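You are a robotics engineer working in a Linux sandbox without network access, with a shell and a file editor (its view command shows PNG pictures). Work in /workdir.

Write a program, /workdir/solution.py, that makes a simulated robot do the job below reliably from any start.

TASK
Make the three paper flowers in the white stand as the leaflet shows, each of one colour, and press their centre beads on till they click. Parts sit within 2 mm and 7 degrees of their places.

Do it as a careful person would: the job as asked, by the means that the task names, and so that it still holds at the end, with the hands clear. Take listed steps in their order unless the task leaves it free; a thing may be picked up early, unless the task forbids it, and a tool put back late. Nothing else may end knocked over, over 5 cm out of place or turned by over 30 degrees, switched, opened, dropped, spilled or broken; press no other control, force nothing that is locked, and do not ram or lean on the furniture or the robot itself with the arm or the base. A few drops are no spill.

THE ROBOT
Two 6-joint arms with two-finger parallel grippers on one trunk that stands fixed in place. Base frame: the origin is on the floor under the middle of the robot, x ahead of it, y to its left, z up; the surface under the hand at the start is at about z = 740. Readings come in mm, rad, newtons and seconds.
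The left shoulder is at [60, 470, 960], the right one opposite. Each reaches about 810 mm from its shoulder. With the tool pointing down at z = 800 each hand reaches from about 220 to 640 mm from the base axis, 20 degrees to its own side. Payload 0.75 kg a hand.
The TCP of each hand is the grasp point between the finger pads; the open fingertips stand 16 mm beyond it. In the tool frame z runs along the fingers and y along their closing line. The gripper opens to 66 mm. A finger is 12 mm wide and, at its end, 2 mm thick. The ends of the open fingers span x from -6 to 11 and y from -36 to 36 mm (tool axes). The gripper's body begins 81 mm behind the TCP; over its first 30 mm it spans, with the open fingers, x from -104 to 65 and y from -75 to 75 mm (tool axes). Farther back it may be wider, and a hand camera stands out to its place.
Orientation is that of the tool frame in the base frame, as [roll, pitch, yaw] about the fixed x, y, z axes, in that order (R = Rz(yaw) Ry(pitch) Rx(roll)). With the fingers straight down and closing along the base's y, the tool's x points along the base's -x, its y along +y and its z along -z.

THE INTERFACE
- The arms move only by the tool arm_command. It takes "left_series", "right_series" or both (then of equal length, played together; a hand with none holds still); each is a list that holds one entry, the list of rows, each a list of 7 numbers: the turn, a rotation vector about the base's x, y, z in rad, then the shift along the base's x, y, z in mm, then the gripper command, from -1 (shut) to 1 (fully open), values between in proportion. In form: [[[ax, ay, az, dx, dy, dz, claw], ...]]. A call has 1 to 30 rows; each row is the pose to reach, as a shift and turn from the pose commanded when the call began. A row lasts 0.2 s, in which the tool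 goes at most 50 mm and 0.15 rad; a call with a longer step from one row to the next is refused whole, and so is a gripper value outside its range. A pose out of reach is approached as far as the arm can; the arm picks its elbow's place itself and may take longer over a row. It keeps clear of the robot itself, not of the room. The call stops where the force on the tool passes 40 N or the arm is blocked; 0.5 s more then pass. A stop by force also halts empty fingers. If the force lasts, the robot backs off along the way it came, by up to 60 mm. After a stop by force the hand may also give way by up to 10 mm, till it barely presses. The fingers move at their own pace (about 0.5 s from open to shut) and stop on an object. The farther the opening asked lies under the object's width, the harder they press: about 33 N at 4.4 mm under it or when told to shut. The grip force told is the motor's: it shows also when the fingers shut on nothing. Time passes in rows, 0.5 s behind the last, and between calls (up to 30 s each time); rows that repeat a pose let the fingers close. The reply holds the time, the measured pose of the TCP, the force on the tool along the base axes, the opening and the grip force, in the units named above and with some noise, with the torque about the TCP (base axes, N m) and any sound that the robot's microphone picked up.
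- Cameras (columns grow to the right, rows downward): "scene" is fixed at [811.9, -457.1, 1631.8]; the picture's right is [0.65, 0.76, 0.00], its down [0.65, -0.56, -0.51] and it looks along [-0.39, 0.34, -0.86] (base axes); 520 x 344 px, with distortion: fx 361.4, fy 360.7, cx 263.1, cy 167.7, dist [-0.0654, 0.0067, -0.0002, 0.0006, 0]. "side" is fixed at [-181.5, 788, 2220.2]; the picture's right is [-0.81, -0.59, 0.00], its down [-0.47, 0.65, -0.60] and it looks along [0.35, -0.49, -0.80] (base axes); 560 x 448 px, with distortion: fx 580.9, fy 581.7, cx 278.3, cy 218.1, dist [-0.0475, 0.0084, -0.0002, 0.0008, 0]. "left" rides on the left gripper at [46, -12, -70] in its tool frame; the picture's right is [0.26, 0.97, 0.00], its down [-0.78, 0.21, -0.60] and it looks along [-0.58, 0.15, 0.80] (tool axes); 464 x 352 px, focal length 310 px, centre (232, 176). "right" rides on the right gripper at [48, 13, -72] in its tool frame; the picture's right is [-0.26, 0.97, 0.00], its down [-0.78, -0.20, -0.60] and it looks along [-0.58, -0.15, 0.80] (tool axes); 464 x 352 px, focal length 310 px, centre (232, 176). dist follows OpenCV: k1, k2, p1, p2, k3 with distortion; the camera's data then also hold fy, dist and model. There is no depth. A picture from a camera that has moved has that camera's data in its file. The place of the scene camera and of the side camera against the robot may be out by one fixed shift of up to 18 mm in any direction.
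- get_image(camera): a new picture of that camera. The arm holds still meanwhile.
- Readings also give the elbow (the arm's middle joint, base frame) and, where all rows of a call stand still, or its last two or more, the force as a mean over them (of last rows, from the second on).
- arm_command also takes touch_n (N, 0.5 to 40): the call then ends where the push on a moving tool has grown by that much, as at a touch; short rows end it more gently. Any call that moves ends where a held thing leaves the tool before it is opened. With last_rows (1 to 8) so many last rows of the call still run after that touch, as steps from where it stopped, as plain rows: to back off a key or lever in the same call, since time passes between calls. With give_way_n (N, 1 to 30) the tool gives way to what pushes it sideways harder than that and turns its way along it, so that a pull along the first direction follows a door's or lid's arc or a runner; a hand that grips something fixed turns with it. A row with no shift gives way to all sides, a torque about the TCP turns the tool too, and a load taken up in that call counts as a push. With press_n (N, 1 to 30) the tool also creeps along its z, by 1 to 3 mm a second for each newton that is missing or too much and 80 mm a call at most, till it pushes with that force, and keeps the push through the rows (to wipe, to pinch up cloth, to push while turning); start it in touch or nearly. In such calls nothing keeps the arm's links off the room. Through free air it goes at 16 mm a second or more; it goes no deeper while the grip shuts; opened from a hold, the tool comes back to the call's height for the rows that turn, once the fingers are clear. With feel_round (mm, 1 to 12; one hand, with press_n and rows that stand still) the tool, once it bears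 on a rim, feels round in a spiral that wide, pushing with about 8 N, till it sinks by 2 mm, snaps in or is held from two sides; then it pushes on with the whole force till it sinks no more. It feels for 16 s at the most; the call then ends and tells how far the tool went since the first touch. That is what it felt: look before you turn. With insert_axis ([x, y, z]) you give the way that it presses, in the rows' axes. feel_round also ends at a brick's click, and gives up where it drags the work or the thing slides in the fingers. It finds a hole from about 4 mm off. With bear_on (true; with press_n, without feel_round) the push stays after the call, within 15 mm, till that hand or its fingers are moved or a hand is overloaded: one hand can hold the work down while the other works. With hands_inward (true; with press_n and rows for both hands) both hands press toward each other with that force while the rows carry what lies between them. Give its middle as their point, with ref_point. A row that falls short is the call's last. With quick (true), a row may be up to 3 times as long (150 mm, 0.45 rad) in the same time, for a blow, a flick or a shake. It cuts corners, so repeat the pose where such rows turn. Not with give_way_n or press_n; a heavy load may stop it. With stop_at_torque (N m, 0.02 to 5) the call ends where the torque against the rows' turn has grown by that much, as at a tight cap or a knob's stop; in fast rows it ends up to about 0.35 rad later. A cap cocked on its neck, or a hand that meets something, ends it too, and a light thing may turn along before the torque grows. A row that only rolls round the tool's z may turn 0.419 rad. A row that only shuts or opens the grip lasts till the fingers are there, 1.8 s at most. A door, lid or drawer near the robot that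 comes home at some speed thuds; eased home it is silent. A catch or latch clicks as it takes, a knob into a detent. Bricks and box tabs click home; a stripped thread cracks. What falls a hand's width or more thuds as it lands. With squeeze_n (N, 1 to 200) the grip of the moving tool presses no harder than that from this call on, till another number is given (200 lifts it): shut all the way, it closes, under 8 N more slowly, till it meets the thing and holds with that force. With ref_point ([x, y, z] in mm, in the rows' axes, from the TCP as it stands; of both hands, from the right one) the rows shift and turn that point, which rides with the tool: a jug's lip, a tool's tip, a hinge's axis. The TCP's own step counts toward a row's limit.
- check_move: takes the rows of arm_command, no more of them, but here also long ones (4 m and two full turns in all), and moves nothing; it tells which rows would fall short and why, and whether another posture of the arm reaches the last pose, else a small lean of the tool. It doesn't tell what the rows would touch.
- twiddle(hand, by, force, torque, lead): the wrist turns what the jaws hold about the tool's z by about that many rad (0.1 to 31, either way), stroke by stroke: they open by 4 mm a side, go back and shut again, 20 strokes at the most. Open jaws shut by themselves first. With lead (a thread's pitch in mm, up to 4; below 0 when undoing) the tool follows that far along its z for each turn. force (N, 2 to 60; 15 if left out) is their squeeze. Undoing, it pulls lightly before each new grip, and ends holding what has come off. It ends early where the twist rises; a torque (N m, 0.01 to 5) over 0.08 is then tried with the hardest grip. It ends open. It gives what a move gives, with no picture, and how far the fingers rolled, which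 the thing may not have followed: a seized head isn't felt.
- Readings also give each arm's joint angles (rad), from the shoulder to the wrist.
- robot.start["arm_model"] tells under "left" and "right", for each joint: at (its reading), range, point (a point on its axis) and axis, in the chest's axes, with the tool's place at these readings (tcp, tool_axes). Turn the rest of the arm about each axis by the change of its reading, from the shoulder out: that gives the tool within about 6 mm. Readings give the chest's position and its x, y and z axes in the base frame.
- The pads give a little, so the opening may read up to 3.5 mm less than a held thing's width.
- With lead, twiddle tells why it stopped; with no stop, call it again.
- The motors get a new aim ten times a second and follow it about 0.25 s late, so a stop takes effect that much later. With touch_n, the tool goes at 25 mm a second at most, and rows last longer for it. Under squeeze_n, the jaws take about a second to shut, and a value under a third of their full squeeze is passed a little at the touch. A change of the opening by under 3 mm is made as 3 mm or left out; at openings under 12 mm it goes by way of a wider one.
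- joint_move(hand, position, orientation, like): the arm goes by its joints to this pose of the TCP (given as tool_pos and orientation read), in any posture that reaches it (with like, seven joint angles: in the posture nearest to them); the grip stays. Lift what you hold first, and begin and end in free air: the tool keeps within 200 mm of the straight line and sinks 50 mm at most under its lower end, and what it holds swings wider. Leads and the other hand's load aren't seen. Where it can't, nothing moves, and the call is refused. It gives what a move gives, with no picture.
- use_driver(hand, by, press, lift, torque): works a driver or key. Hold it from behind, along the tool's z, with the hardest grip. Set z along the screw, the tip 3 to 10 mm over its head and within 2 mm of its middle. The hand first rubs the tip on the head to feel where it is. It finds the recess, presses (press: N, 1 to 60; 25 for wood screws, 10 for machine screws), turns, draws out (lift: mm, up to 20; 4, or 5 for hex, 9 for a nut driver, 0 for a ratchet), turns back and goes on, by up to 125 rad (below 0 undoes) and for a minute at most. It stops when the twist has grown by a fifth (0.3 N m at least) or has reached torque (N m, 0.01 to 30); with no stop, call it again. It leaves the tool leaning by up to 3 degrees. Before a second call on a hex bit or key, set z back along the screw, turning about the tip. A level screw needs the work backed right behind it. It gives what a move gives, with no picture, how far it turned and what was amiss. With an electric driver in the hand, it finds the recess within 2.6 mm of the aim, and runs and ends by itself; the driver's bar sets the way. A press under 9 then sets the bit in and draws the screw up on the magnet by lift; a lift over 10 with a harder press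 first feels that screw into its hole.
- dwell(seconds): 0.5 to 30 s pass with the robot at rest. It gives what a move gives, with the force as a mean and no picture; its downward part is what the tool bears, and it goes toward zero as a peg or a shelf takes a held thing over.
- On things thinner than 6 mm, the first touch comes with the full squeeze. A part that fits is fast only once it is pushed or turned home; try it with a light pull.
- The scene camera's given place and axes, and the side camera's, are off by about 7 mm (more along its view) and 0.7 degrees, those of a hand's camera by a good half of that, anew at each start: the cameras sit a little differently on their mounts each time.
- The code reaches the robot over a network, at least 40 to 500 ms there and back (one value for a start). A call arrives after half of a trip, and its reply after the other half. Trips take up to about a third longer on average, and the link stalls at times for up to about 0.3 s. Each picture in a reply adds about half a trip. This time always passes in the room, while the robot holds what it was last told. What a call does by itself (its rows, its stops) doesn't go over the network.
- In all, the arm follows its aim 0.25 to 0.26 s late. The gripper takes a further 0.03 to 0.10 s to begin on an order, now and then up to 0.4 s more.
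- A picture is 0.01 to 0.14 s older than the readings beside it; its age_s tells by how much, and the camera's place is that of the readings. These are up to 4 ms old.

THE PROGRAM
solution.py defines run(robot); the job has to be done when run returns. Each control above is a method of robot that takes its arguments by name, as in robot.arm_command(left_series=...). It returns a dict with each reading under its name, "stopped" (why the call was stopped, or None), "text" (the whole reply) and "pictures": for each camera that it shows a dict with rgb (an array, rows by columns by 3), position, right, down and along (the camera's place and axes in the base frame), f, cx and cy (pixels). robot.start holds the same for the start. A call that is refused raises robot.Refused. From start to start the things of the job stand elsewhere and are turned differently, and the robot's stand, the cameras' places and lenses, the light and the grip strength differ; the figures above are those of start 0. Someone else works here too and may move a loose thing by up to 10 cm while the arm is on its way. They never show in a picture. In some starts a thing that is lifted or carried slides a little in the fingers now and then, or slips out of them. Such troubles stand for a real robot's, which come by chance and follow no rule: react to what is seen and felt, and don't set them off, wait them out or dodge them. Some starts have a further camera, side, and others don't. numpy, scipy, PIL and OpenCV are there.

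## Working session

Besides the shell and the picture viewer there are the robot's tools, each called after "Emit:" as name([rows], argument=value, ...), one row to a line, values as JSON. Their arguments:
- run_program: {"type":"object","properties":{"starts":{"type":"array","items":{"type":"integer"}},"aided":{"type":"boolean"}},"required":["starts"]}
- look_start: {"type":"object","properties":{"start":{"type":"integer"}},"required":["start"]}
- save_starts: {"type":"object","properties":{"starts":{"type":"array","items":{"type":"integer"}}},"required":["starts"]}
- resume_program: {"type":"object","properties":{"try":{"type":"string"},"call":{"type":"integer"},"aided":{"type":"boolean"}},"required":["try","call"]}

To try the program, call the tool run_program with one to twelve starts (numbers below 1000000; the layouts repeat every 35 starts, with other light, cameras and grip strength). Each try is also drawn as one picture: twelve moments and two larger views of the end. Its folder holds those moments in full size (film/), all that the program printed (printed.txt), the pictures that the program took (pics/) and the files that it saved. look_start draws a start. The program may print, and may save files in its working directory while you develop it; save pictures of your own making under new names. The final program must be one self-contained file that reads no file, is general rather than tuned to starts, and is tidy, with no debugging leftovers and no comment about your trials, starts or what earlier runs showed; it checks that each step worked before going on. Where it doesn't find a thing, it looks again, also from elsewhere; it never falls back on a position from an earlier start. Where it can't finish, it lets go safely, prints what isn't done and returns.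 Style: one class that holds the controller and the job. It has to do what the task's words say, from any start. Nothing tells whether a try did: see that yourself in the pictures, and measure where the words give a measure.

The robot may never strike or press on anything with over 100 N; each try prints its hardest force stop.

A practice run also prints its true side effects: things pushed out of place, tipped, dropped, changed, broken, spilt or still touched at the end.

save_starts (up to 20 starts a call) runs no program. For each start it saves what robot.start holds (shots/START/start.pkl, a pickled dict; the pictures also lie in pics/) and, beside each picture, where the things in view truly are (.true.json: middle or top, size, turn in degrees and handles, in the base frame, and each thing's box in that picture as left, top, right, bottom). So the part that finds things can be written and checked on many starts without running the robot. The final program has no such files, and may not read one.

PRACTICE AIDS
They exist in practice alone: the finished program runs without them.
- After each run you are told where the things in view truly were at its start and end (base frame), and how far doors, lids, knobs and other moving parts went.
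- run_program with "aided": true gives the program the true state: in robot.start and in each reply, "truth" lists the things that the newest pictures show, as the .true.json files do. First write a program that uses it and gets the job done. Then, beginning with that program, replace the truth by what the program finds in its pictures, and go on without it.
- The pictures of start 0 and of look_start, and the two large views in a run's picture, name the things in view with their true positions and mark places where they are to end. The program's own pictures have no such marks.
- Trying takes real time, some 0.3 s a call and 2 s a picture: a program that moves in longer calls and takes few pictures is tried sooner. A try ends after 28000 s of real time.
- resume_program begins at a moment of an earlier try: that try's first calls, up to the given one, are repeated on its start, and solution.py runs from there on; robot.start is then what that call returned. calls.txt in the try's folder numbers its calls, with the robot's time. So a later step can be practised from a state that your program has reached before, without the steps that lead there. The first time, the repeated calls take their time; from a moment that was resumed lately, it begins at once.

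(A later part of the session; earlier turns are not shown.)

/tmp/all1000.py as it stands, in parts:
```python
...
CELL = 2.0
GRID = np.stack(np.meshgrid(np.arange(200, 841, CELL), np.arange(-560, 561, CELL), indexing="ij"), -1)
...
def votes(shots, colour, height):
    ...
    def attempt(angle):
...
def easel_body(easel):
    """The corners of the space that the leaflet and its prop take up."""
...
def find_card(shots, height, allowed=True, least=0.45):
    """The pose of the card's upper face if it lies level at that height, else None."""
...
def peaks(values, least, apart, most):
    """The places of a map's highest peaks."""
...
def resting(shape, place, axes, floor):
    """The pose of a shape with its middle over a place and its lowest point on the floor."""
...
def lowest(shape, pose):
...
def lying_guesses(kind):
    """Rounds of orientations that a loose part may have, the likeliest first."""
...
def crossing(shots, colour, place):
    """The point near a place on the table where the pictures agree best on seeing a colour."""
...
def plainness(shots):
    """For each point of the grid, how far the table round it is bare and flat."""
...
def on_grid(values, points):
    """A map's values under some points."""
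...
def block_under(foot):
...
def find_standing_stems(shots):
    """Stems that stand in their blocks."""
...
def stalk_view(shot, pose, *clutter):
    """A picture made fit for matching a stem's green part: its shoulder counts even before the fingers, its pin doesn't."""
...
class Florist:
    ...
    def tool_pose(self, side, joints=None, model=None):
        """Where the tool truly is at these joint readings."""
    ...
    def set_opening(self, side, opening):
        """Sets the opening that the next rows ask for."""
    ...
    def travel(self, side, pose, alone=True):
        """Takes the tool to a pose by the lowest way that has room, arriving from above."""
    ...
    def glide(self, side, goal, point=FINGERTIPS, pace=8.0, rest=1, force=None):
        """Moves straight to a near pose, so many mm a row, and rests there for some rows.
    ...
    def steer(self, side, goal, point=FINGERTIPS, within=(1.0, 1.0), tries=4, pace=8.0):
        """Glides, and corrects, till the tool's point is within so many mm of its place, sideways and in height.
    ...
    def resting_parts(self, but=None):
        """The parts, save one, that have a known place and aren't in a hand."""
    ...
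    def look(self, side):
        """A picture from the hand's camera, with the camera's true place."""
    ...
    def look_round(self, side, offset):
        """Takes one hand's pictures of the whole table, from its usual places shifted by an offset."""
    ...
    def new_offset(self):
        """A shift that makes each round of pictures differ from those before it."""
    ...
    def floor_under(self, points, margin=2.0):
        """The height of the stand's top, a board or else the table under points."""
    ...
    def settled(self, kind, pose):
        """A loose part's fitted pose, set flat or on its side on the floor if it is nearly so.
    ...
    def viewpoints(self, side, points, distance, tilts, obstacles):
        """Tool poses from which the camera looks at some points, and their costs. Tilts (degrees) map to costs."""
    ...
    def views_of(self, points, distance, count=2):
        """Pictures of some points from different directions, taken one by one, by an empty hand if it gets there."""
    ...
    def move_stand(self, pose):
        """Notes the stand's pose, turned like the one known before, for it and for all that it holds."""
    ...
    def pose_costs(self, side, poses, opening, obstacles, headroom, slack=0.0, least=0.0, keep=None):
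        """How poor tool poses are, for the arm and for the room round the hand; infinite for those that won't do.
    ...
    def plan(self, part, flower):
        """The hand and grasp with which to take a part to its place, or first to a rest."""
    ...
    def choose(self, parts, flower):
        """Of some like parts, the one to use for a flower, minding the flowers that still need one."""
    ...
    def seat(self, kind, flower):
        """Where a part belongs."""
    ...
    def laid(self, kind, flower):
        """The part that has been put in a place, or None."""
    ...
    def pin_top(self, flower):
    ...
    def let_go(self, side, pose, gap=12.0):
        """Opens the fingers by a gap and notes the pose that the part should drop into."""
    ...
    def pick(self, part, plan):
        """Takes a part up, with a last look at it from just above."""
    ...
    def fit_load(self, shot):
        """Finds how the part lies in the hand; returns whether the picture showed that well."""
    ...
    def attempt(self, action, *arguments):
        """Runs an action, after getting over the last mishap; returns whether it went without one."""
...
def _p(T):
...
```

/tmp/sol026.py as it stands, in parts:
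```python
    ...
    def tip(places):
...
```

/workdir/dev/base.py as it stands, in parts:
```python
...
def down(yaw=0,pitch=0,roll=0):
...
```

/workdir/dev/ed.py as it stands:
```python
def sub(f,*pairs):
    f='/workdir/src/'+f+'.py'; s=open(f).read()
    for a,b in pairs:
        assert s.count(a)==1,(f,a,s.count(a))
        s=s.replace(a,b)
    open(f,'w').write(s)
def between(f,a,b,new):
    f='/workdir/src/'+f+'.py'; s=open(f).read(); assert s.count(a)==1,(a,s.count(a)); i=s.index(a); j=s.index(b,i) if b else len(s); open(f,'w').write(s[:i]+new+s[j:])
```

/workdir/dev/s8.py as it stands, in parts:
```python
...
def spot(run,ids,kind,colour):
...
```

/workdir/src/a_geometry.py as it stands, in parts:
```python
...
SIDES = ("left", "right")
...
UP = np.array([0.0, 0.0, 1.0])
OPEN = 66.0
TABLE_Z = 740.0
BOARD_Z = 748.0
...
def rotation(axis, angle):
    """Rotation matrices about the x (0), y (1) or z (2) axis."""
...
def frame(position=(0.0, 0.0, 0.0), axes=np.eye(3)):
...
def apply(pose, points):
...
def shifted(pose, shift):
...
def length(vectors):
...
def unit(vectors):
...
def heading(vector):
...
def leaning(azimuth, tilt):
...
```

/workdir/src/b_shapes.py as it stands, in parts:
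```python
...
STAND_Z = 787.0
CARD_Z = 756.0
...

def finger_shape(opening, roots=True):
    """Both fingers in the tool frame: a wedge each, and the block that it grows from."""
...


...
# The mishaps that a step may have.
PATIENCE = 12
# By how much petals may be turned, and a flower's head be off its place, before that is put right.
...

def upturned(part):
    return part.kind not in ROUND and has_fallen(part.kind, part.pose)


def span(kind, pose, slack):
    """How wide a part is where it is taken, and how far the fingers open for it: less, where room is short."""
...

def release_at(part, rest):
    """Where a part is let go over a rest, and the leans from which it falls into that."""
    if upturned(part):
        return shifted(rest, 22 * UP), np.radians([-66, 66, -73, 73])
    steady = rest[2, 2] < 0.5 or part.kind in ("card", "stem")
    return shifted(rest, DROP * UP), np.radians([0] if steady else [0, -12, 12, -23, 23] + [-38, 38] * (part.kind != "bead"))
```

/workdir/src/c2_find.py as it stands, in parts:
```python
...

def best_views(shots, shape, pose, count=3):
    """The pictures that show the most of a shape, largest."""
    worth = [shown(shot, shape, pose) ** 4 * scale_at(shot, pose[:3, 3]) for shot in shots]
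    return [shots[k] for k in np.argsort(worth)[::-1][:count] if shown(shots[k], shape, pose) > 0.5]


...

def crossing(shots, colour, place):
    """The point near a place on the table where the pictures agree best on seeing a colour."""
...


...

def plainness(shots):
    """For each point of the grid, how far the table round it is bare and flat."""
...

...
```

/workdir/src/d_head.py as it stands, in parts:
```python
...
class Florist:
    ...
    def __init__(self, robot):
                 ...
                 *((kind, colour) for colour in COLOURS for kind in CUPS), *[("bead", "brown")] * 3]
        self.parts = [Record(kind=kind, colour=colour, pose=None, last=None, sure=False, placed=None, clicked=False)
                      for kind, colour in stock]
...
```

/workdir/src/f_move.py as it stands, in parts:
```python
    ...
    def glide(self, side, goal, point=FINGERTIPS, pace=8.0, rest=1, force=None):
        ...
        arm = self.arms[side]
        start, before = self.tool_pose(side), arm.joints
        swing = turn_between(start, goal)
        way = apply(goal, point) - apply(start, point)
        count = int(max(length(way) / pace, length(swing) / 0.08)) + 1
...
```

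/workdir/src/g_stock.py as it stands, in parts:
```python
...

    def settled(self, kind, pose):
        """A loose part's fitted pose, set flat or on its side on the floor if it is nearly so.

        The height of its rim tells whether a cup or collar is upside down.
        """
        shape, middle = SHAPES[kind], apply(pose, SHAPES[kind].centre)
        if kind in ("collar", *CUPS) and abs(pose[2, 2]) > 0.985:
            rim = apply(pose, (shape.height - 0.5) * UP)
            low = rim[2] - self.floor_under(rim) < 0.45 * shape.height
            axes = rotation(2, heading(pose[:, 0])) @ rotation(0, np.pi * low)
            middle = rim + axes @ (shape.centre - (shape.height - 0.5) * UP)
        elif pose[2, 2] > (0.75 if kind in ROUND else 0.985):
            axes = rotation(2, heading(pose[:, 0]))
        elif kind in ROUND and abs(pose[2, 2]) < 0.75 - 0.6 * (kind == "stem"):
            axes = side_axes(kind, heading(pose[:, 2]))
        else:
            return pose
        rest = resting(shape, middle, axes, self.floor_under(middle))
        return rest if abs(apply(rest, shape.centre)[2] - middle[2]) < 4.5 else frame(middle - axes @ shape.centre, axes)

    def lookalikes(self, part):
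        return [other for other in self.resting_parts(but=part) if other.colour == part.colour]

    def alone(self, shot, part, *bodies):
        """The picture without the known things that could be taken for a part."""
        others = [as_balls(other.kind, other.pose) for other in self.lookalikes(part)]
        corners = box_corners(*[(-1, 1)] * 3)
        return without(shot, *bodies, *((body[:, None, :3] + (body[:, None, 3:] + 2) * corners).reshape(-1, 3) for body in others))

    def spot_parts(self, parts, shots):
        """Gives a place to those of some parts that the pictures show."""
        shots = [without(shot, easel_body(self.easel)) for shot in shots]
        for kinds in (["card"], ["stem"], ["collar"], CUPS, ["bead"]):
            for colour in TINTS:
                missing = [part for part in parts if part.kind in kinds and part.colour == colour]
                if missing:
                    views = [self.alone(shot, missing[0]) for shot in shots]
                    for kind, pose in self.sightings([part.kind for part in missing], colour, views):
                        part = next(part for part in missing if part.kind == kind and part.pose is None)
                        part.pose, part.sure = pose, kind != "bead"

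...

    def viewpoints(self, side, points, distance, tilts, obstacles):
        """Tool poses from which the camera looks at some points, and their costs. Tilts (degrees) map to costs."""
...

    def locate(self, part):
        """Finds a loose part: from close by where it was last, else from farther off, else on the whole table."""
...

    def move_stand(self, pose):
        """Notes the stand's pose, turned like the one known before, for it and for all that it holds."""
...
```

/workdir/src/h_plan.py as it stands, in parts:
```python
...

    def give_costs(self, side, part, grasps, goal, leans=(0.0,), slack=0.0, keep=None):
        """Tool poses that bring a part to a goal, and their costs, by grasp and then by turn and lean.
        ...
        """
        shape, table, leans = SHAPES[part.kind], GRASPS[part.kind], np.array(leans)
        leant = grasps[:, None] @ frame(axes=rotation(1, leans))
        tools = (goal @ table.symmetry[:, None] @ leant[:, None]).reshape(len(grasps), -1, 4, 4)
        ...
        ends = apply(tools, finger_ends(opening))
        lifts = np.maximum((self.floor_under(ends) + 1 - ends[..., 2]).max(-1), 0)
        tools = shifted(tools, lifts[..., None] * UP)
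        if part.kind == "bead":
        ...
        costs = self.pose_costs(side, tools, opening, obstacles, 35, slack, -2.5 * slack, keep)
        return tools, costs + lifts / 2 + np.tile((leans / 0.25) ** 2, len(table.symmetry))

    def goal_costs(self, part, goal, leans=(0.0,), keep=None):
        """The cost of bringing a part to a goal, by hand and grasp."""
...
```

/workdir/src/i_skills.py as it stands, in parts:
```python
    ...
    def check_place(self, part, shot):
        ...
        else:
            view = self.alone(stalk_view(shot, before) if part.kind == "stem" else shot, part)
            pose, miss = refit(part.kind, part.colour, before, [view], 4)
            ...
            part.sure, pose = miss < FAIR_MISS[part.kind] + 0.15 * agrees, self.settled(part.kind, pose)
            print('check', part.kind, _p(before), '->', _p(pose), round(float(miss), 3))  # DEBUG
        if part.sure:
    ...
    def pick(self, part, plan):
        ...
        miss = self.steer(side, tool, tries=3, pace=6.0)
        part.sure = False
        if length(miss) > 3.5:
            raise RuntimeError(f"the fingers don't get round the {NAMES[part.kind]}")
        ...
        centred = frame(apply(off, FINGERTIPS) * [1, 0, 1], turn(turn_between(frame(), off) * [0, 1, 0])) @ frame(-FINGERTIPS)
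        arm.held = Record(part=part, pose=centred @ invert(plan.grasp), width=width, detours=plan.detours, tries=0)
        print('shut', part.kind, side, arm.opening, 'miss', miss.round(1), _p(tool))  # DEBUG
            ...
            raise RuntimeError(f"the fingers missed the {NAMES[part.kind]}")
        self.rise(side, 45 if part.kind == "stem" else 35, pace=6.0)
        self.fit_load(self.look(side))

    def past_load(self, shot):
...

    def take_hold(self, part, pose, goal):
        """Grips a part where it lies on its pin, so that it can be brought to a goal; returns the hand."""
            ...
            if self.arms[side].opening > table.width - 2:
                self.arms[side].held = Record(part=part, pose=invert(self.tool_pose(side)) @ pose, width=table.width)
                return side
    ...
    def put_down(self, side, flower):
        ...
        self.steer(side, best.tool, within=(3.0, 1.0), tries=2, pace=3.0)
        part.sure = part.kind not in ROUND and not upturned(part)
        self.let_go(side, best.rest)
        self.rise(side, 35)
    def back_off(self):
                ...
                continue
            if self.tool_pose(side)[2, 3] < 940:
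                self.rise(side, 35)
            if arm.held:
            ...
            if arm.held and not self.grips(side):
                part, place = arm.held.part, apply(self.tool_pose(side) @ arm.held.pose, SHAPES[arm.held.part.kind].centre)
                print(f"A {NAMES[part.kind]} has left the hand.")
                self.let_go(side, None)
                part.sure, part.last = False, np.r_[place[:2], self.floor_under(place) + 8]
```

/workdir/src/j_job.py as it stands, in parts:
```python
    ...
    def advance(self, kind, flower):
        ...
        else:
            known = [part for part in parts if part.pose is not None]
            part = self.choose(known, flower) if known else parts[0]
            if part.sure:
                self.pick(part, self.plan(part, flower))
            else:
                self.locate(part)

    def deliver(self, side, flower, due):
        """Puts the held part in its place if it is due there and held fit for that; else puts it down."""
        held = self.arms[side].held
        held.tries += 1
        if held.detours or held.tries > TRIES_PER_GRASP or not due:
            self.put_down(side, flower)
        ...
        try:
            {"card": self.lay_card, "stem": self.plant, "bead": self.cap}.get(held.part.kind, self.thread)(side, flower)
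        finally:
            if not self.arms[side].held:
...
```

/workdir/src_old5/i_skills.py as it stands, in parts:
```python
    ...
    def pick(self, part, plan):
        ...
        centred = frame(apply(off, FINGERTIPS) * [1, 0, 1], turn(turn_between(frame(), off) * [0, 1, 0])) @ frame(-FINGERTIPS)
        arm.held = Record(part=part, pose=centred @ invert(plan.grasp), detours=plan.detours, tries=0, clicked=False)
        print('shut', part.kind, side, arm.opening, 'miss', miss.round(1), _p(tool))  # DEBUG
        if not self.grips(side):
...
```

```bash
cd /workdir && cat > /tmp/e6.py <<'E'
exec(open('/workdir/dev/ed.py').read())
between('c2_find','def crossing(','def plainness(','''def crossing(shots, colour, place, floor):
    """The point near a place, a little over a floor, where the pictures agree best on seeing a colour."""
    points = [*place, floor] + box_corners(np.arange(-40, 41, 3), np.arange(-40, 41, 3), np.arange(0, 36, 3))
    seen = np.prod([sample(blur(colour_mask(shot, colour), 9) + 0.1 * ~shot.clear, project(shot, points), 0.1) + 0.02
                    for shot in shots], 0)
    return seen ** 2 @ points / (seen ** 2).sum()


def mirrored(shape, pose, shot):
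    """The other pose of a cup or collar that gives about the same outline in a picture."""
    rim = (shape.height - 1) * UP
    way = unit(apply(pose, rim) - shot.pose[:3, 3])
    return frame(apply(pose, rim), (np.eye(3) - 2 * np.outer(way, way)) @ pose[:3, :3] * [1, -1, 1]) @ frame(-rim)


def fit_loose(kinds, colour, place, floor, shots):
    """The best fit, as (miss, kind, pose), of a part that lies near a place, any way round.

    The unlikely ways are tried only in close pictures.
    """
    shape, fits = SHAPES[kinds[0]], [(9.0, None, None)]
    close = [shot for shot in shots if length(shot.pose[:3, 3] - [*place, floor]) < 220]
    views = best_views(shots, shape, resting(shape, place, lying_guesses(kinds[0])[0][0], floor), 3, 0.2 if close else 0.5)
    trust = (8.0, 8.0, 0.6, 1e-3 if kinds[0] in ROUND else 1.0)

    def finish(kind, pose, doubt):
        pose, miss = fit(SHAPES[kind], [colour], pose, views, trust, (2, 1.2, 0))
        low = lowest(SHAPES[kind], pose)
        if -19 < low - floor < 25 and not (kind in ROUND and pose[2, 2] < -0.6):
            fits.append((miss + doubt + 0.01 * max(TABLE_Z - 3 - low, 0) * bool(close), kind, pose))
        return pose

    for doubt, guesses in zip((0.0, 0.01, 0.02), lying_guesses(kinds[0])[:3 if close else 2]):
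        best = min(miss for miss, _, _ in fits)
        if not views or best < (0.05 if close else 0.08) or (0.7 < best < 9 and not close):
            break
        starts = [(kind, resting(SHAPES[kind], place, axes, floor)) for kind in kinds for axes in guesses]
        if close and doubt:
            middle = crossing(close, colour, place, floor)
            starts = [(kind, shifted(pose, middle - apply(pose, SHAPES[kind].centre))) for kind, pose in starts]
        tries = [(*fit(SHAPES[kind], [colour], pose, views[:2], trust, (6, 2.5) if close and doubt else (2.5,)), kind)
                 for kind, pose in starts]
        for pose, _, kind in sorted(tries, key=lambda attempt: attempt[1])[:3 if kinds[0] in ROUND else 2]:
            pose = finish(kind, pose, doubt)
            if close and kind not in ROUND:
                finish(kind, mirrored(SHAPES[kind], pose, views[0]), max(doubt, 0.01))
    return min(fits, key=lambda attempt: attempt[0])


def patchiness(shots, colour, floor):
    """For each point of the grid, how much it looks like a part of some colour that lies on a floor."""
    seen = votes(shots, colour, floor + 7)
    return blur(seen, 2) - blur(seen, 9) if colour == "brown" else blur(seen, 7 / CELL)


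def find_loose(shots, colour, kinds, floor, allowed, fair):
    """Parts of one colour, one for each of the kinds, that lie at about a floor's height, as (miss, kind, pose)."""
    found, kinds = [], list(kinds)
    likely = patchiness(shots, colour, floor) * allowed
    for _ in range(len(kinds) + 3):
        if not kinds or likely.max() < 0.1:
            break
        place = GRID[np.unravel_index(np.argmax(likely), likely.shape)]
        miss, kind, pose = fit_loose(sorted(set(kinds)), colour, place, floor, shots)
        print('loose', colour, place, floor, kind, round(float(miss), 3), kind and _p(pose))  # DEBUG
        likely[length(GRID - place) < 20] = 0
        if miss < fair:
            found.append((miss, kind, pose))
            kinds.remove(kind)
            for *spot, _, radius in as_balls(kind, pose):
                likely[length(GRID - spot) < radius + 12] = 0
    return found


''')
sub('c2_find',
('def best_views(shots, shape, pose, count=3):','def best_views(shots, shape, pose, count=3, least=0.5):'),
('if shown(shots[k], shape, pose) > 0.5]','if shown(shots[k], shape, pose) > least]'))
open('/workdir/src/c1_vision.py','a').write('''

def without_moss(shot, card):
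    """The same picture, in which the yellower green of the card, given by its corners, doesn't count as green."""
    smooth = blur(shot.image, 1.2) + 0.015
    leafy = heading(np.log(smooth[..., ::2] / smooth[..., 1:2])) < np.radians(-124.5)
    return Record(**{**vars(shot), "masks": {"green": colour_mask(shot, "green") & (leafy | without(shot, card).clear)}})
''')
between('g_stock','    def settled(','    def viewpoints(','''    def settled(self, kind, pose):
        """A loose part's fitted pose, set flat or on its side on the floor if it is nearly so.

        The height of its rim tells whether a cup or collar is upside down.
        """
        shape, middle = SHAPES[kind], apply(pose, SHAPES[kind].centre)
        if middle[2] > STAND_Z + 40 and kind != "stem":
            return pose
        if kind in ("collar", *CUPS) and abs(pose[2, 2]) > 0.985:
            rim = apply(pose, (shape.height - 0.5) * UP)
            low = rim[2] - self.floor_under(rim) < 0.45 * shape.height or pose[2, 2] < 0
            axes = rotation(2, heading(pose[:, 0])) @ rotation(0, np.pi * low)
            middle = rim + axes @ (shape.centre - (shape.height - 0.5) * UP)
        elif pose[2, 2] > (0.75 if kind in ROUND else 0.985):
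            axes = rotation(2, heading(pose[:, 0]))
        elif kind in ROUND and abs(pose[2, 2]) < 0.75 - 0.6 * (kind == "stem"):
            axes = side_axes(kind, heading(pose[:, 2]))
        else:
            return pose
        rest = resting(shape, middle, axes, self.floor_under(middle))
        return rest if abs(apply(rest, shape.centre)[2] - middle[2]) < 4.5 else frame(middle - axes @ shape.centre, axes)

    def lookalikes(self, part):
        return [other for other in self.resting_parts(but=part) if other.colour == part.colour]

    def alone(self, shot, part):
        """The picture without the known things that could be taken for a part."""
        return without(shot, *(outline_of(other) for other in self.lookalikes(part)))

    def clear_for(self, shot, part, floor):
        """The picture without what could hide a loose part on a floor, or be taken for it."""
        bodies = [outline_of(other) for other in self.resting_parts(but=part) if not (other.kind == "card" and other.placed)
                  and (other.colour == part.colour or (other.placed and outline_of(other)[:, 2].max() > floor + 30))]
        if floor < STAND_Z - 20:
            bodies += [apply(self.stand.pose, SHAPES["stand"].points), *self.blocks]
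        elif part.colour == "green":
            shot = without_moss(shot, apply(self.stand.pose, SHAPES["stand"].points))
        return without(shot, easel_body(self.easel), *bodies)

    def floors(self):
        """The heights at which a loose part may lie, each with the cells of the grid where it may."""
        over_stand = self.floor_under(np.dstack([GRID, GRID[..., :1]])) == STAND_Z
        tips = [self.pin_top(flower) for flower in self.flowers if self.laid("collar", flower)]
        return [(BOARD_Z - 3, ~over_stand), (STAND_Z, over_stand), *((tip[2] - 15, length(GRID - tip[:2]) < 40) for tip in tips)]

    def spot_parts(self, parts, shots, doubt=0.0):
        """Gives a place to those of some parts that the pictures show, with an outline that fits fairly or leaves some doubt."""
        for kinds in (["card"], ["stem"], ["collar"], CUPS, ["bead"]):
            for colour in TINTS:
                missing = [part for part in parts if part.kind in kinds and part.colour == colour]
                for miss, kind, pose in self.sightings(missing, shots, doubt) if missing else ():
                    part = next((part for part in missing if part.kind == kind and part.pose is None), None)
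                    if part:
                        part.pose, part.miss, part.sure = pose, miss, kind != "bead"

    def sightings(self, parts, shots, doubt):
        """Where the pictures show some parts of one colour, as (miss, kind, pose), the best first."""
        kinds, colour, found = [part.kind for part in parts], parts[0].colour, []
        views = [self.alone(without(shot, easel_body(self.easel)), parts[0]) for shot in shots]
        if kinds == ["card"]:
            for floor in (CARD_Z, BOARD_Z, TABLE_Z, STAND_Z):
                face = find_card(views, floor + 3)
                if face is not None:
                    pose, miss = fit(SHAPES["card"], [colour], shifted(face, -3 * UP), best_views(views, SHAPES["card"], face, 5),
                                     (3, 1e-3, 1e-4, 0.03), (3, 1.5))
                    found.append((miss + 0.02 * (floor != CARD_Z), "card", pose))
            return sorted(found, key=lambda sighting: sighting[0])
        if "stem" in kinds:
            found = [(0.0, "stem", pose) for pose in find_standing_stems(views)[:len(kinds)]]
            for _, _, pose in found:
                self.fixtures = np.r_[self.fixtures, balls(pose[:3, 3] + box_corners((-6, 6), (-6, 6), (6, 16)), 7)]
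                self.blocks.append(block_under(pose))
            shots = [without(shot, *(apply(pose, rings((9, 0), (9, STEM))) for _, _, pose in found)) for shot in shots]
        for floor, allowed in self.floors():
            left = list((Counter(kinds) - Counter(kind for miss, kind, _ in found if miss < 0.1 or len(kinds) > 1)).elements())
            if left:
                loose = find_loose([self.clear_for(shot, parts[0], floor) for shot in shots], colour, left, floor, allowed,
                                   FAIR_MISS[kinds[0]] + 0.05 + doubt * (floor <= STAND_Z))
                found += [(miss, kind, self.settled(kind, pose)) for miss, kind, pose in loose]
        return sorted(found, key=lambda sighting: sighting[0])

    def patches(self, part, shots):
        """The likeliest spots at which the pictures show a part's colour and no known thing is."""
        found = []
        for floor, allowed in self.floors():
            likely = patchiness([self.clear_for(shot, part, floor) for shot in shots], part.colour, floor) * allowed
            found += [(on_grid(likely, place[None])[0], np.r_[place, floor + 10]) for place in peaks(likely, 0.1, 50, 2)]
        print('patches', [(round(float(a), 2), b.round().tolist()) for a, b in found])  # DEBUG
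        return [spot for _, spot in sorted(found, key=lambda patch: -patch[0])[:2]]

''')
between('g_stock','    def locate(self','    def move_stand(','''    def searches(self, spot):
        """Ever wider rounds of pictures: of a spot, if one is given, and then of the whole table."""
        if spot is not None:
            yield list(self.views_of(spot, 280, 3))
        offset = self.new_offset()
        for side in SIDES if spot is None or spot[1] > 0 else SIDES[::-1]:
            if not self.arms[side].held:
                yield self.look_round(side, offset)

    def examine(self, part, spot, doubt):
        """Looks closely for a part at a spot; returns whether it was found. If it lies awkwardly, it is pushed free."""
        shots = []
        for shot in self.views_of(spot, 270 if SHAPES[part.kind].size > 60 else 140, 3):
            shots.append(shot)
            if len(shots) == 2:
                self.spot_parts([part], shots)
                if (part.pose is not None and part.miss < 0.08) or not (part.pose is not None or self.patches(part, shots)):
                    break
                part.pose = None
        else:
            self.spot_parts([part], shots, doubt)
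        part.sure = part.pose is not None and (part.miss < FAIR_MISS[part.kind] + 0.05 or not doubt)
        if part.pose is not None and not part.sure:
            self.shove(part)
        return part.pose is not None

    def locate(self, part):
        """Finds a loose part: from close by where it was last, else from farther off, else on the whole table."""
        centre = SHAPES[part.kind].centre
        last = part.last if part.pose is None else apply(part.pose, centre)
        known, part.pose, part.sure, part.last = part.pose is not None, None, False, last
        if known and self.examine(part, last, 0.0):
            return
        for shots in self.searches(last):
            self.spot_parts([part], shots)
            spots = [] if part.pose is None else [apply(part.pose, centre)]
            part.pose, part.sure = None, False
            spots += [spot for spot in self.patches(part, shots) if all(length(spot - other) > 40 for other in spots)]
            if any(self.examine(part, spot, 0.35 * (part.kind in ("collar", *CUPS))) for spot in spots):
                return
        part.last = None
        raise RuntimeError(f"a {part.colour} {NAMES[part.kind]} isn't seen")

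''')
sub('b_shapes',
('''def finger_shape(''','''def outline_of(part):
    """Points that enclose a part, with a margin."""
    body = as_balls(part.kind, part.pose)
    return (body[:, None, :3] + (body[:, None, 3:] + 2) * box_corners(*[(-1, 1)] * 3)).reshape(-1, 3)


def finger_shape('''),
('''def upturned(part):
    return part.kind not in ROUND and has_fallen(part.kind, part.pose)


''',''),
('PATIENCE = 12','PATIENCE = 16'),
)
s=open('/workdir/src/b_shapes.py').read()
s=s[:s.index('def release_at(')]+'''def release_at(part, rest):
    """Where a part is let go over a rest, and the leans (degrees) from which it falls into that, with their costs."""
    leans = {0: 0.0}
    if rest[2, 2] > 0.5 and part.kind not in ("card", "stem"):
        leans |= {12: 0.7, 23: 2.6}
        if part.kind != "bead":
            leans |= {38: 7.0} if part.pose[2, 2] > 0.5 else {38: 4.0, 55: 5.0, 70: 6.0, 80: 8.0}
    return shifted(rest, DROP * UP), leans | {-lean: cost for lean, cost in leans.items()}
'''
open('/workdir/src/b_shapes.py','w').write(s)
sub('h_plan',
('def give_costs(self, side, part, grasps, goal, leans=(0.0,), slack','def give_costs(self, side, part, grasps, goal, leans=None, slack'),
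('''GRASPS[part.kind], np.array(leans)
        leant = grasps[:, None] @ frame(axes=rotation(1, leans))''','''GRASPS[part.kind], leans or {0: 0.0}
        leant = grasps[:, None] @ frame(axes=rotation(1, np.radians(list(leans))))'''),
('''        lifts = np.maximum((self.floor_under(ends) + 1 - ends[..., 2]).max(-1), 0)
''','''        lowest_corner = (tools[..., 2, :] @ np.c_[hand_corners(0), np.ones(40)].T).min(-1)
        lifts = np.maximum((self.floor_under(ends) + 1 - ends[..., 2]).max(-1), np.maximum(BOARD_Z + 3 - lowest_corner, 0))
'''),
('np.tile((leans / 0.25) ** 2, len(table.symmetry))','np.tile(list(leans.values()), len(table.symmetry))'),
('def goal_costs(self, part, goal, leans=(0.0,), keep','def goal_costs(self, part, goal, leans=None, keep'),
('''            part.sure = False
            raise RuntimeError(f"no grasp is found''','''            part.sure = False
            raise RuntimeError(f"no grasp is found'''),
)
sub('d_head',
('last=None, sure=False, placed=None, clicked=False)','last=None, miss=0.0, sure=False, misses=0,\n                             placed=None, clicked=False)'))
sub('i_skills',
('view = self.alone(stalk_view(shot, before) if part.kind == "stem" else shot, part)',
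 'view = self.clear_for(stalk_view(shot, before) if part.kind == "stem" else shot, part, lowest(shape, before) + 3)'),
('''            print('check', part.kind''','''            part.sure &= lowest(shape, pose) > TABLE_Z - 5
            print('check', part.kind'''),
('''        part.sure = part.kind not in ROUND and not upturned(part)
        self.let_go(side, best.rest)''','''        part.sure = part.kind not in ROUND and (self.tool_pose(side) @ held.pose)[2, 2] > 0.85
        self.let_go(side, best.rest, 12 if part.sure or part.kind in ROUND else OPEN)'''),
('''                self.let_go(side, None)
                part.sure, part.last = False, np.r_[place[:2], self.floor_under(place) + 8]''','''                self.let_go(side, None)
                part.sure, part.last = False, np.r_[place[:2], self.floor_under(place) + 8]
                if arm.bound and length(place - apply(arm.bound.seat, SHAPES[part.kind].centre)) < 80:
                    part.pose, part.placed = arm.bound.seat, arm.bound.holder'''),
('''    def take_hold(self''','''    def shove(self, part):
        """Pushes a part that can't be grasped where it lies toward bare table, with shut fingertips."""
        shape, obstacles = SHAPES[part.kind], self.obstacles(but=part)
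        middle, body = apply(part.pose, shape.centre), as_balls(part.kind, part.pose)
        part.sure, part.misses, best = False, 0, Record(cost=np.inf)
        if length(self.fixtures[:, :3] - part.pose[:3, 3]).min() < 5 or (part.kind == "stem" and part.pose[2, 2] > 0.9):
            return
        axes = leaning(np.tile(np.arange(12) * np.pi / 6, 3), np.radians(np.repeat([12, 32, 52], 12)))
        for way, rise in product(ring(1, 0, count=16), (-3, 5)):
            spots = middle + np.outer(np.linspace(((body[:, :3] - middle) @ way).min() - 13, 18, 4), way)
            spots[:, 2] = max(middle[2] + rise, self.floor_under(spots, 8).max() + 2.5)
            poses = frame(spots[:, None] + np.outer(np.abs(axes[:, 2, 0]) * 5, UP), axes) @ frame([-3.6, 0, -TIP])
            swept = np.concatenate([body[:, :3] + step * way for step in (15, 30, 45)])
            crowded = np.exp(np.clip(obstacles[:, 3] - cdist(swept, obstacles[:, :3]), -60, 0).max() / 4 + 3)
            cramped = max(shape.radius + 15 - on_grid(self.plain, (middle + 45 * way)[None])[0], 0) / 10
            for side, arm in self.arms.items():
                costs = (self.pose_costs(side, poses[0], 0, np.r_[obstacles, body], 30, 1.0)
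                         + self.pose_costs(side, poses[1:], 0, obstacles, 30, 1.0).max(0)
                         + crowded + cramped + (rise > 0) + 1.5 * arm.parked + part.pose[2, 2] ** 2 * 0)
                if costs.min() < best.cost:
                    best = Record(cost=costs.min(), side=side, poses=poses[:, np.argmin(costs)], way=way)
        if best.cost == np.inf:
            raise RuntimeError(f"there is no way to push the {NAMES[part.kind]} free")
        print('shove', part.kind, best.side, best.way.round(2), round(best.cost, 1), _p(best.poses[0]))  # DEBUG
        self.set_opening(best.side, 0)
        self.travel(best.side, shifted(best.poses[0], 25 * UP))
        self.steer(best.side, best.poses[0], within=(2.0, 1.5), tries=2, pace=6.0)
        part.pose = shifted(part.pose, 40 * best.way)
        part.pose[2, 3] += self.floor_under(part.pose[:3, 3]) - lowest(shape, part.pose)
        self.glide(best.side, best.poses[-1], pace=5.0, force=np.zeros(3))
        self.rise(best.side, 45)

    def take_hold(self'''),
(' + part.pose[2, 2] ** 2 * 0',''),
('''        self.rise(side, 45 if part.kind == "stem" else 35, pace=6.0)
        self.fit_load(self.look(side))''','''        self.rise(side, 45 if part.kind == "stem" else 35, pace=6.0)
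        self.fit_load(self.look(side))
        part.misses = 0'''),
)
sub('j_job',
('''            known = [part for part in parts if part.pose is not None]
            part = self.choose(known, flower) if known else parts[0]
            if part.sure:
                self.pick(part, self.plan(part, flower))
            else:
                self.locate(part)''','''            known = [part for part in parts if part.pose is not None]
            lost = [part for part in parts if part.pose is None and part.last is not None]
            part = self.choose(known, flower) if known and not lost else (lost + parts)[0]
            if not part.sure:
                self.locate(part)
            elif part.misses >= 3:
                self.shove(part)
            else:
                part.misses += 1
                self.pick(part, self.plan(part, flower))'''),
('''        try:
            {"card": self.lay_card''','''        held.bound = Record(seat=self.seat(held.part.kind, flower), holder=flower or self.stand)
        try:
            {"card": self.lay_card'''),
('''        held.tries += 1
''','''        held.tries, held.bound = held.tries + 1, None
'''))
sub('i_skills',
('''                part, place = arm.held.part, apply(self.tool_pose(side) @ arm.held.pose, SHAPES[arm.held.part.kind].centre)
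                print(f"A {NAMES[part.kind]} has left the hand.")
                self.let_go(side, None)
                part.sure, part.last = False, np.r_[place[:2], self.floor_under(place) + 8]
                if arm.bound and length(place - apply(arm.bound.seat, SHAPES[part.kind].centre)) < 80:
                    part.pose, part.placed = arm.bound.seat, arm.bound.holder''','''                part, bound = arm.held.part, arm.held.bound
                place = apply(before @ arm.held.pose, SHAPES[part.kind].centre)
                print(f"A {NAMES[part.kind]} has left the hand.")
                self.let_go(side, None)
                part.sure, part.last = False, np.r_[place[:2], self.floor_under(place) + 8]
                if bound and length((place - bound.seat[:3, 3])[:2]) < 8:
                    part.pose, part.placed = bound.seat, bound.holder'''),
('''            if self.tool_pose(side)[2, 3] < 940:
                self.rise(side, 35)''','''            before = self.tool_pose(side)
            if before[2, 3] < 940:
                self.rise(side, 35)'''),
('detours=plan.detours, tries=0)','detours=plan.detours, tries=0,\n                          bound=None)'),
('@ pose, width=table.width)','@ pose, width=table.width, bound=None)'),
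)
E
python3 /tmp/e6.py && head -12 src/a_geometry.py && cat dev/s8.py && sed -n '/^def modern/,/return F/p' dev/off.py | head -3
```

```text
"""Assembles the three paper flowers in their stand.

Lengths are in mm and angles in rad; a pose is a 4 x 4 matrix in the base frame.
"""
from collections import Counter
from itertools import chain
from types import SimpleNamespace as Record

import cv2
import numpy as np
from scipy.optimize import least_squares, linear_sum_assignment
from scipy.spatial import ConvexHull
exec(open('/workdir/dev/off.py').read())
def mark_before(run,call): return max(k for k in pickle.load(open(f'/workdir/runs/{run}/marks.pkl','rb')) if k!='end' and k<=call)
def spot(run,ids,kind,colour):
    S=shots_of(run); shots=[S[i] for i in ids]; F=modern(stateF(run,mark_before(run,shots[0].call)))
    part=next(p for p in F.parts if p.kind==kind and p.colour==colour and not p.placed); part.pose=None
    t=time.time(); F.spot_parts([part],shots); print(run,ids,None if part.pose is None else _p(part.pose),part.pose is not None and part.pose[2,2].round(2),'%.1fs'%(time.time()-t))
    ims=[]
    for s in shots:
        im=bgr(s); im[~F.alone(s,part).clear]//=2
        if part.pose is not None: outline(im,s,SHAPES[kind],part.pose)
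        ims.append(im)
    return F,part,ims
if __name__=='__main__':
    F,p,a=spot('029_start16',[99,100],'collar','green')
    if p.pose is not None: print(F.take_costs(p,p.pose).min(),F.take_costs(p,p.pose,1.).min())
    G,q,b=spot('029_start8',[98,99],'collar','green'); t=time.time(); pl=G.plan(q,G.flowers[2]); print(time.time()-t,_p(q.pose@pl.grasp))
    for rest,on in zip(pl.detours.rests,pl.detours.onward):
        T,c=G.give_costs(pl.side,q,pl.grasp[None],*release_at(q,rest),.4,8)
        if c.min()<np.inf: print(_p(T[0,np.argmin(c)]),c.min().round(1),on.round(1))
    mont(a+b,'view/a.png',4,.8)
def modern(F):
    F.__dict__.pop('laid',None)
    for p in F.parts: p.placed=p.placed or None; p.clicked=False
```

```bash
cd /workdir && ls src dev runs | head -120 && wc -l src/*.py && head -30 src/a_geometry.py
```

```text
dev:
base.py
base2.py
cal1.pkl
cal1.py
cal2.py
cal3.py
drops.py
e1.py
e10.py
e11.py
e12.py
e13.py
e14.py
e15.py
e2.py
e3.py
e4.py
e5.py
e6.py
e7.py
e8.py
e9.py
ed.py
fake.py
fakes.sh
full.py
gl.py
hue.py
kin.py
lay.py
lg.py
mk.sh
mkstate.py
mont.py
near.py
off.py
p1.py
p2.py
p3.py
p4.py
p5.py
p6.py
plot.py
q1.py
q2.py
q3.py
q4.py
q5.py
q6.py
q7.py
q8.py
r1.py
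r2.py
r3.py
r4.py
r5.py
r6.py
r7.py
r8.py
r9.py
rec.py
rect.py
s1.py
s2.py
s3.py
s4.py
s5.py
s6.py
s7.py
s8.py
seg.sh
shape.py
show.py
slips.py
sum.py
survey.py
t1.py
t10.py
t11.py
t12.py
t13.py
t14.py
t15.py
t16.py
t17.py
t18.py
t19.py
t2.py
t20.py
t21.py
t22.py
t23.py
t24.py
t25.py
t26.py
t27.py
t3.py
t30.py
t31.py
t32.py
t33.py
t4.py
t5.py
t6.py
t7.py
t8.py
t9.py
tr.py
up.py
views.py
vis0.py
y1.py
y2.py
y3.py
y4.py
y5.py
y6.py
y7.py
z1.py
   206 src/a_geometry.py
   299 src/b_shapes.py
   221 src/c1_vision.py
   546 src/c2_find.py
    49 src/d_head.py
   148 src/e_calib.py
   229 src/f_move.py
   243 src/g_stock.py
   173 src/h_plan.py
   403 src/i_skills.py
   323 src/j_job.py
     4 src/z_run.py
  2844 total
"""Assembles the three paper flowers in their stand.

Lengths are in mm and angles in rad; a pose is a 4 x 4 matrix in the base frame.
"""
from collections import Counter
from itertools import chain
from types import SimpleNamespace as Record

import cv2
import numpy as np
from scipy.optimize import least_squares, linear_sum_assignment
from scipy.spatial import ConvexHull
from scipy.spatial.distance import cdist
from scipy.spatial.transform import Rotation

# ---------------------------------------------------------------- the robot

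SIDES = ("left", "right")
OTHER = {"left": "right", "right": "left"}
MIRROR = {"left": 1.0, "right": -1.0}
SHOULDER = {side: np.array([60.0, 470.0 * MIRROR[side], 960.0]) for side in SIDES}
LINKS = np.array([305.85, 300.0, 199.75])
ELBOW_KINK = np.arctan2(59.55, 300)
TOOL_AXES = np.array([[0.0, 0.0, 1.0], [0.0, 1.0, 0.0], [-1.0, 0.0, 0.0]])
UP = np.array([0.0, 0.0, 1.0])
OPEN = 66.0
TABLE_Z = 740.0
BOARD_Z = 748.0
# The joint angles that are used: short of the stops, of a straight elbow and of a straight wrist.
JOINT_LOW = np.array([-2.0, -2.4, 0.36, -2.0, 0.28, -2.98])
```

```bash
cd /workdir && cat dev/off.py dev/fakes.sh dev/s8.py && cat dev/mk.sh dev/full.py
```

```text
import sys,glob,pickle,time,json,os
os.environ['OMP_NUM_THREADS']='1'; os.environ['OPENBLAS_NUM_THREADS']='1'
_f='/tmp/all%d.py'%os.getuid(); _s=''.join(open(f).read() for f in sorted(glob.glob('/workdir/src/[a-y]*.py'))+['/workdir/dev/rec.py']); open(_f,'w').write(_s); exec(compile(_s,_f,'exec'))
sys.path.insert(0,'/workdir/dev'); from mont import mont; from plot import plot; from lay import layout
np.set_printoptions(precision=2,suppress=True,linewidth=220); cv2.setNumThreads(1)
def bgr(shot,g=0.8): return (np.clip(shot.image*0.85,0,1)**g*255).astype(np.uint8)[...,::-1].copy()
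def outline(im,shot,shape,pose,col=(0,0,255),s=1):
    a=render(shot,shape,pose,(0,0,464,352),0.5); a=cv2.resize(a,None,fx=s,fy=s,interpolation=cv2.INTER_LINEAR)
    c,_=cv2.findContours((a>.5).astype(np.uint8),cv2.RETR_LIST,cv2.CHAIN_APPROX_NONE); cv2.drawContours(im,c,-1,col,1)
def loadF(st,path=None):
    F=Florist.__new__(Florist); F.__dict__=pickle.load(open(path or f'/tmp/F{st}.pkl','rb')); return F
def stateF(run,call='end'): return _restore('/workdir/runs/'+run,call)
class _Shots:
    def __init__(s,S): s.S=S
    def __len__(s): return len(s.S)
    def __getitem__(s,i):
        x=Record(**vars(s.S[i])); x.masks={}
        if x.image.ndim<3: x.image=(cv2.imdecode(x.image,1)/x.white).astype(np.float32); x.clear=np.unpackbits(x.clear).reshape(352,464)>0
        else: x.image=x.image.astype(np.float32)
        return x
def shots_of(run): return _Shots(pickle.load(open(f'/workdir/runs/{run}/shots.pkl','rb')))
def log_of(run): return pickle.load(open(f'/workdir/runs/{run}/log.pkl','rb'))
def rectify(s,T,xr,yr,k=8,gamma=0.8):
    xs=np.arange(*xr,1/k); ys=np.arange(*yr,1/k); P=np.dstack([*np.meshgrid(xs,ys),np.zeros((len(ys),len(xs)))])
    px=project(s,apply(T,P)).astype(np.float32); return cv2.remap(bgr(s,gamma),px[...,0],px[...,1],cv2.INTER_CUBIC)
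def newF(st):
    """the state after the survey of one of the recorded starts, in the present form"""
    G=loadF(st,f'/workdir/states/G{st}.pkl'); F=Florist(Record(start=pickle.load(open(f'/workdir/shots/{st}/start.pkl','rb'))))
    F.overview=G.overview
    for h,a in F.arms.items():
        for k in ('mount','white','aim','grip','synced','parked','errors','model','joints','opening'): setattr(a,k,getattr(G.arms[h],k))
        a.shot=[s for s in F.overview if s.side==h][-1]
    F.reply=G.reply; F.rounds=1; F.find_furniture(); F.stand.pose=G.stand.pose; F.stand.sure=True
    if F.stand.pose[1,0]<0: F.stand.pose=F.stand.pose@frame(axes=rotation(2,np.pi))
    F.spot_parts(F.parts,F.overview); F.robot=None
    return F

def modern(F):
    F.__dict__.pop('laid',None)
    for p in F.parts: p.placed=p.placed or None; p.clicked=False
    F.steps=[Record(kind=k,flower=f,patience=PATIENCE) for k,f in [("card",None),*((k,f) for k in STACK for f in F.flowers)]]
    return F
def loadS(st):
    F=modern(loadF(st,f'/workdir/states/S{st}.pkl'))
    for x in F.overview+[a.shot for a in F.arms.values()]: x.image=x.image.astype(np.float32)
    return F
#!/bin/bash
cd /workdir
printf "%s\n" "$@" | xargs -P2 -I{} sh -c 'timeout 900 python3 dev/fake.py {} ${SEED:-1} ${RATE:-0} >/tmp/fk{}.txt 2>&1; echo "{}: $(grep -h -E "^(Trouble|Traceback|[A-Za-z]*Error|The three|calls)" runs/fake{}/trace.txt | sed "s/Trouble: //;s/ pics.*clock/ t/;s/\.[0-9]* real.*//" | uniq -c | sed "s/^ *1 //;s/^ *//" | tr "\n" " " | cut -c1-300) $(grep -c "FAKE touch" runs/fake{}/trace.txt) touches"'
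exec(open('/workdir/dev/off.py').read())
def mark_before(run,call): return max(k for k in pickle.load(open(f'/workdir/runs/{run}/marks.pkl','rb')) if k!='end' and k<=call)
def spot(run,ids,kind,colour):
    S=shots_of(run); shots=[S[i] for i in ids]; F=modern(stateF(run,mark_before(run,shots[0].call)))
    part=next(p for p in F.parts if p.kind==kind and p.colour==colour and not p.placed); part.pose=None
    t=time.time(); F.spot_parts([part],shots); print(run,ids,None if part.pose is None else _p(part.pose),part.pose is not None and part.pose[2,2].round(2),'%.1fs'%(time.time()-t))
    ims=[]
    for s in shots:
        im=bgr(s); im[~F.alone(s,part).clear]//=2
        if part.pose is not None: outline(im,s,SHAPES[kind],part.pose)
        ims.append(im)
    return F,part,ims
if __name__=='__main__':
    F,p,a=spot('029_start16',[99,100],'collar','green')
    if p.pose is not None: print(F.take_costs(p,p.pose).min(),F.take_costs(p,p.pose,1.).min())
    G,q,b=spot('029_start8',[98,99],'collar','green'); t=time.time(); pl=G.plan(q,G.flowers[2]); print(time.time()-t,_p(q.pose@pl.grasp))
    for rest,on in zip(pl.detours.rests,pl.detours.onward):
        T,c=G.give_costs(pl.side,q,pl.grasp[None],*release_at(q,rest),.4,8)
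        if c.min()<np.inf: print(_p(T[0,np.argmin(c)]),c.min().round(1),on.round(1))
    mont(a+b,'view/a.png',4,.8)
#!/bin/bash
cd /workdir; cat src/[a-y]*.py dev/rec.py "$@" > solution.py; python3 -m py_compile solution.py
def run(robot):
    _work(Florist(_Rec(robot)))
```

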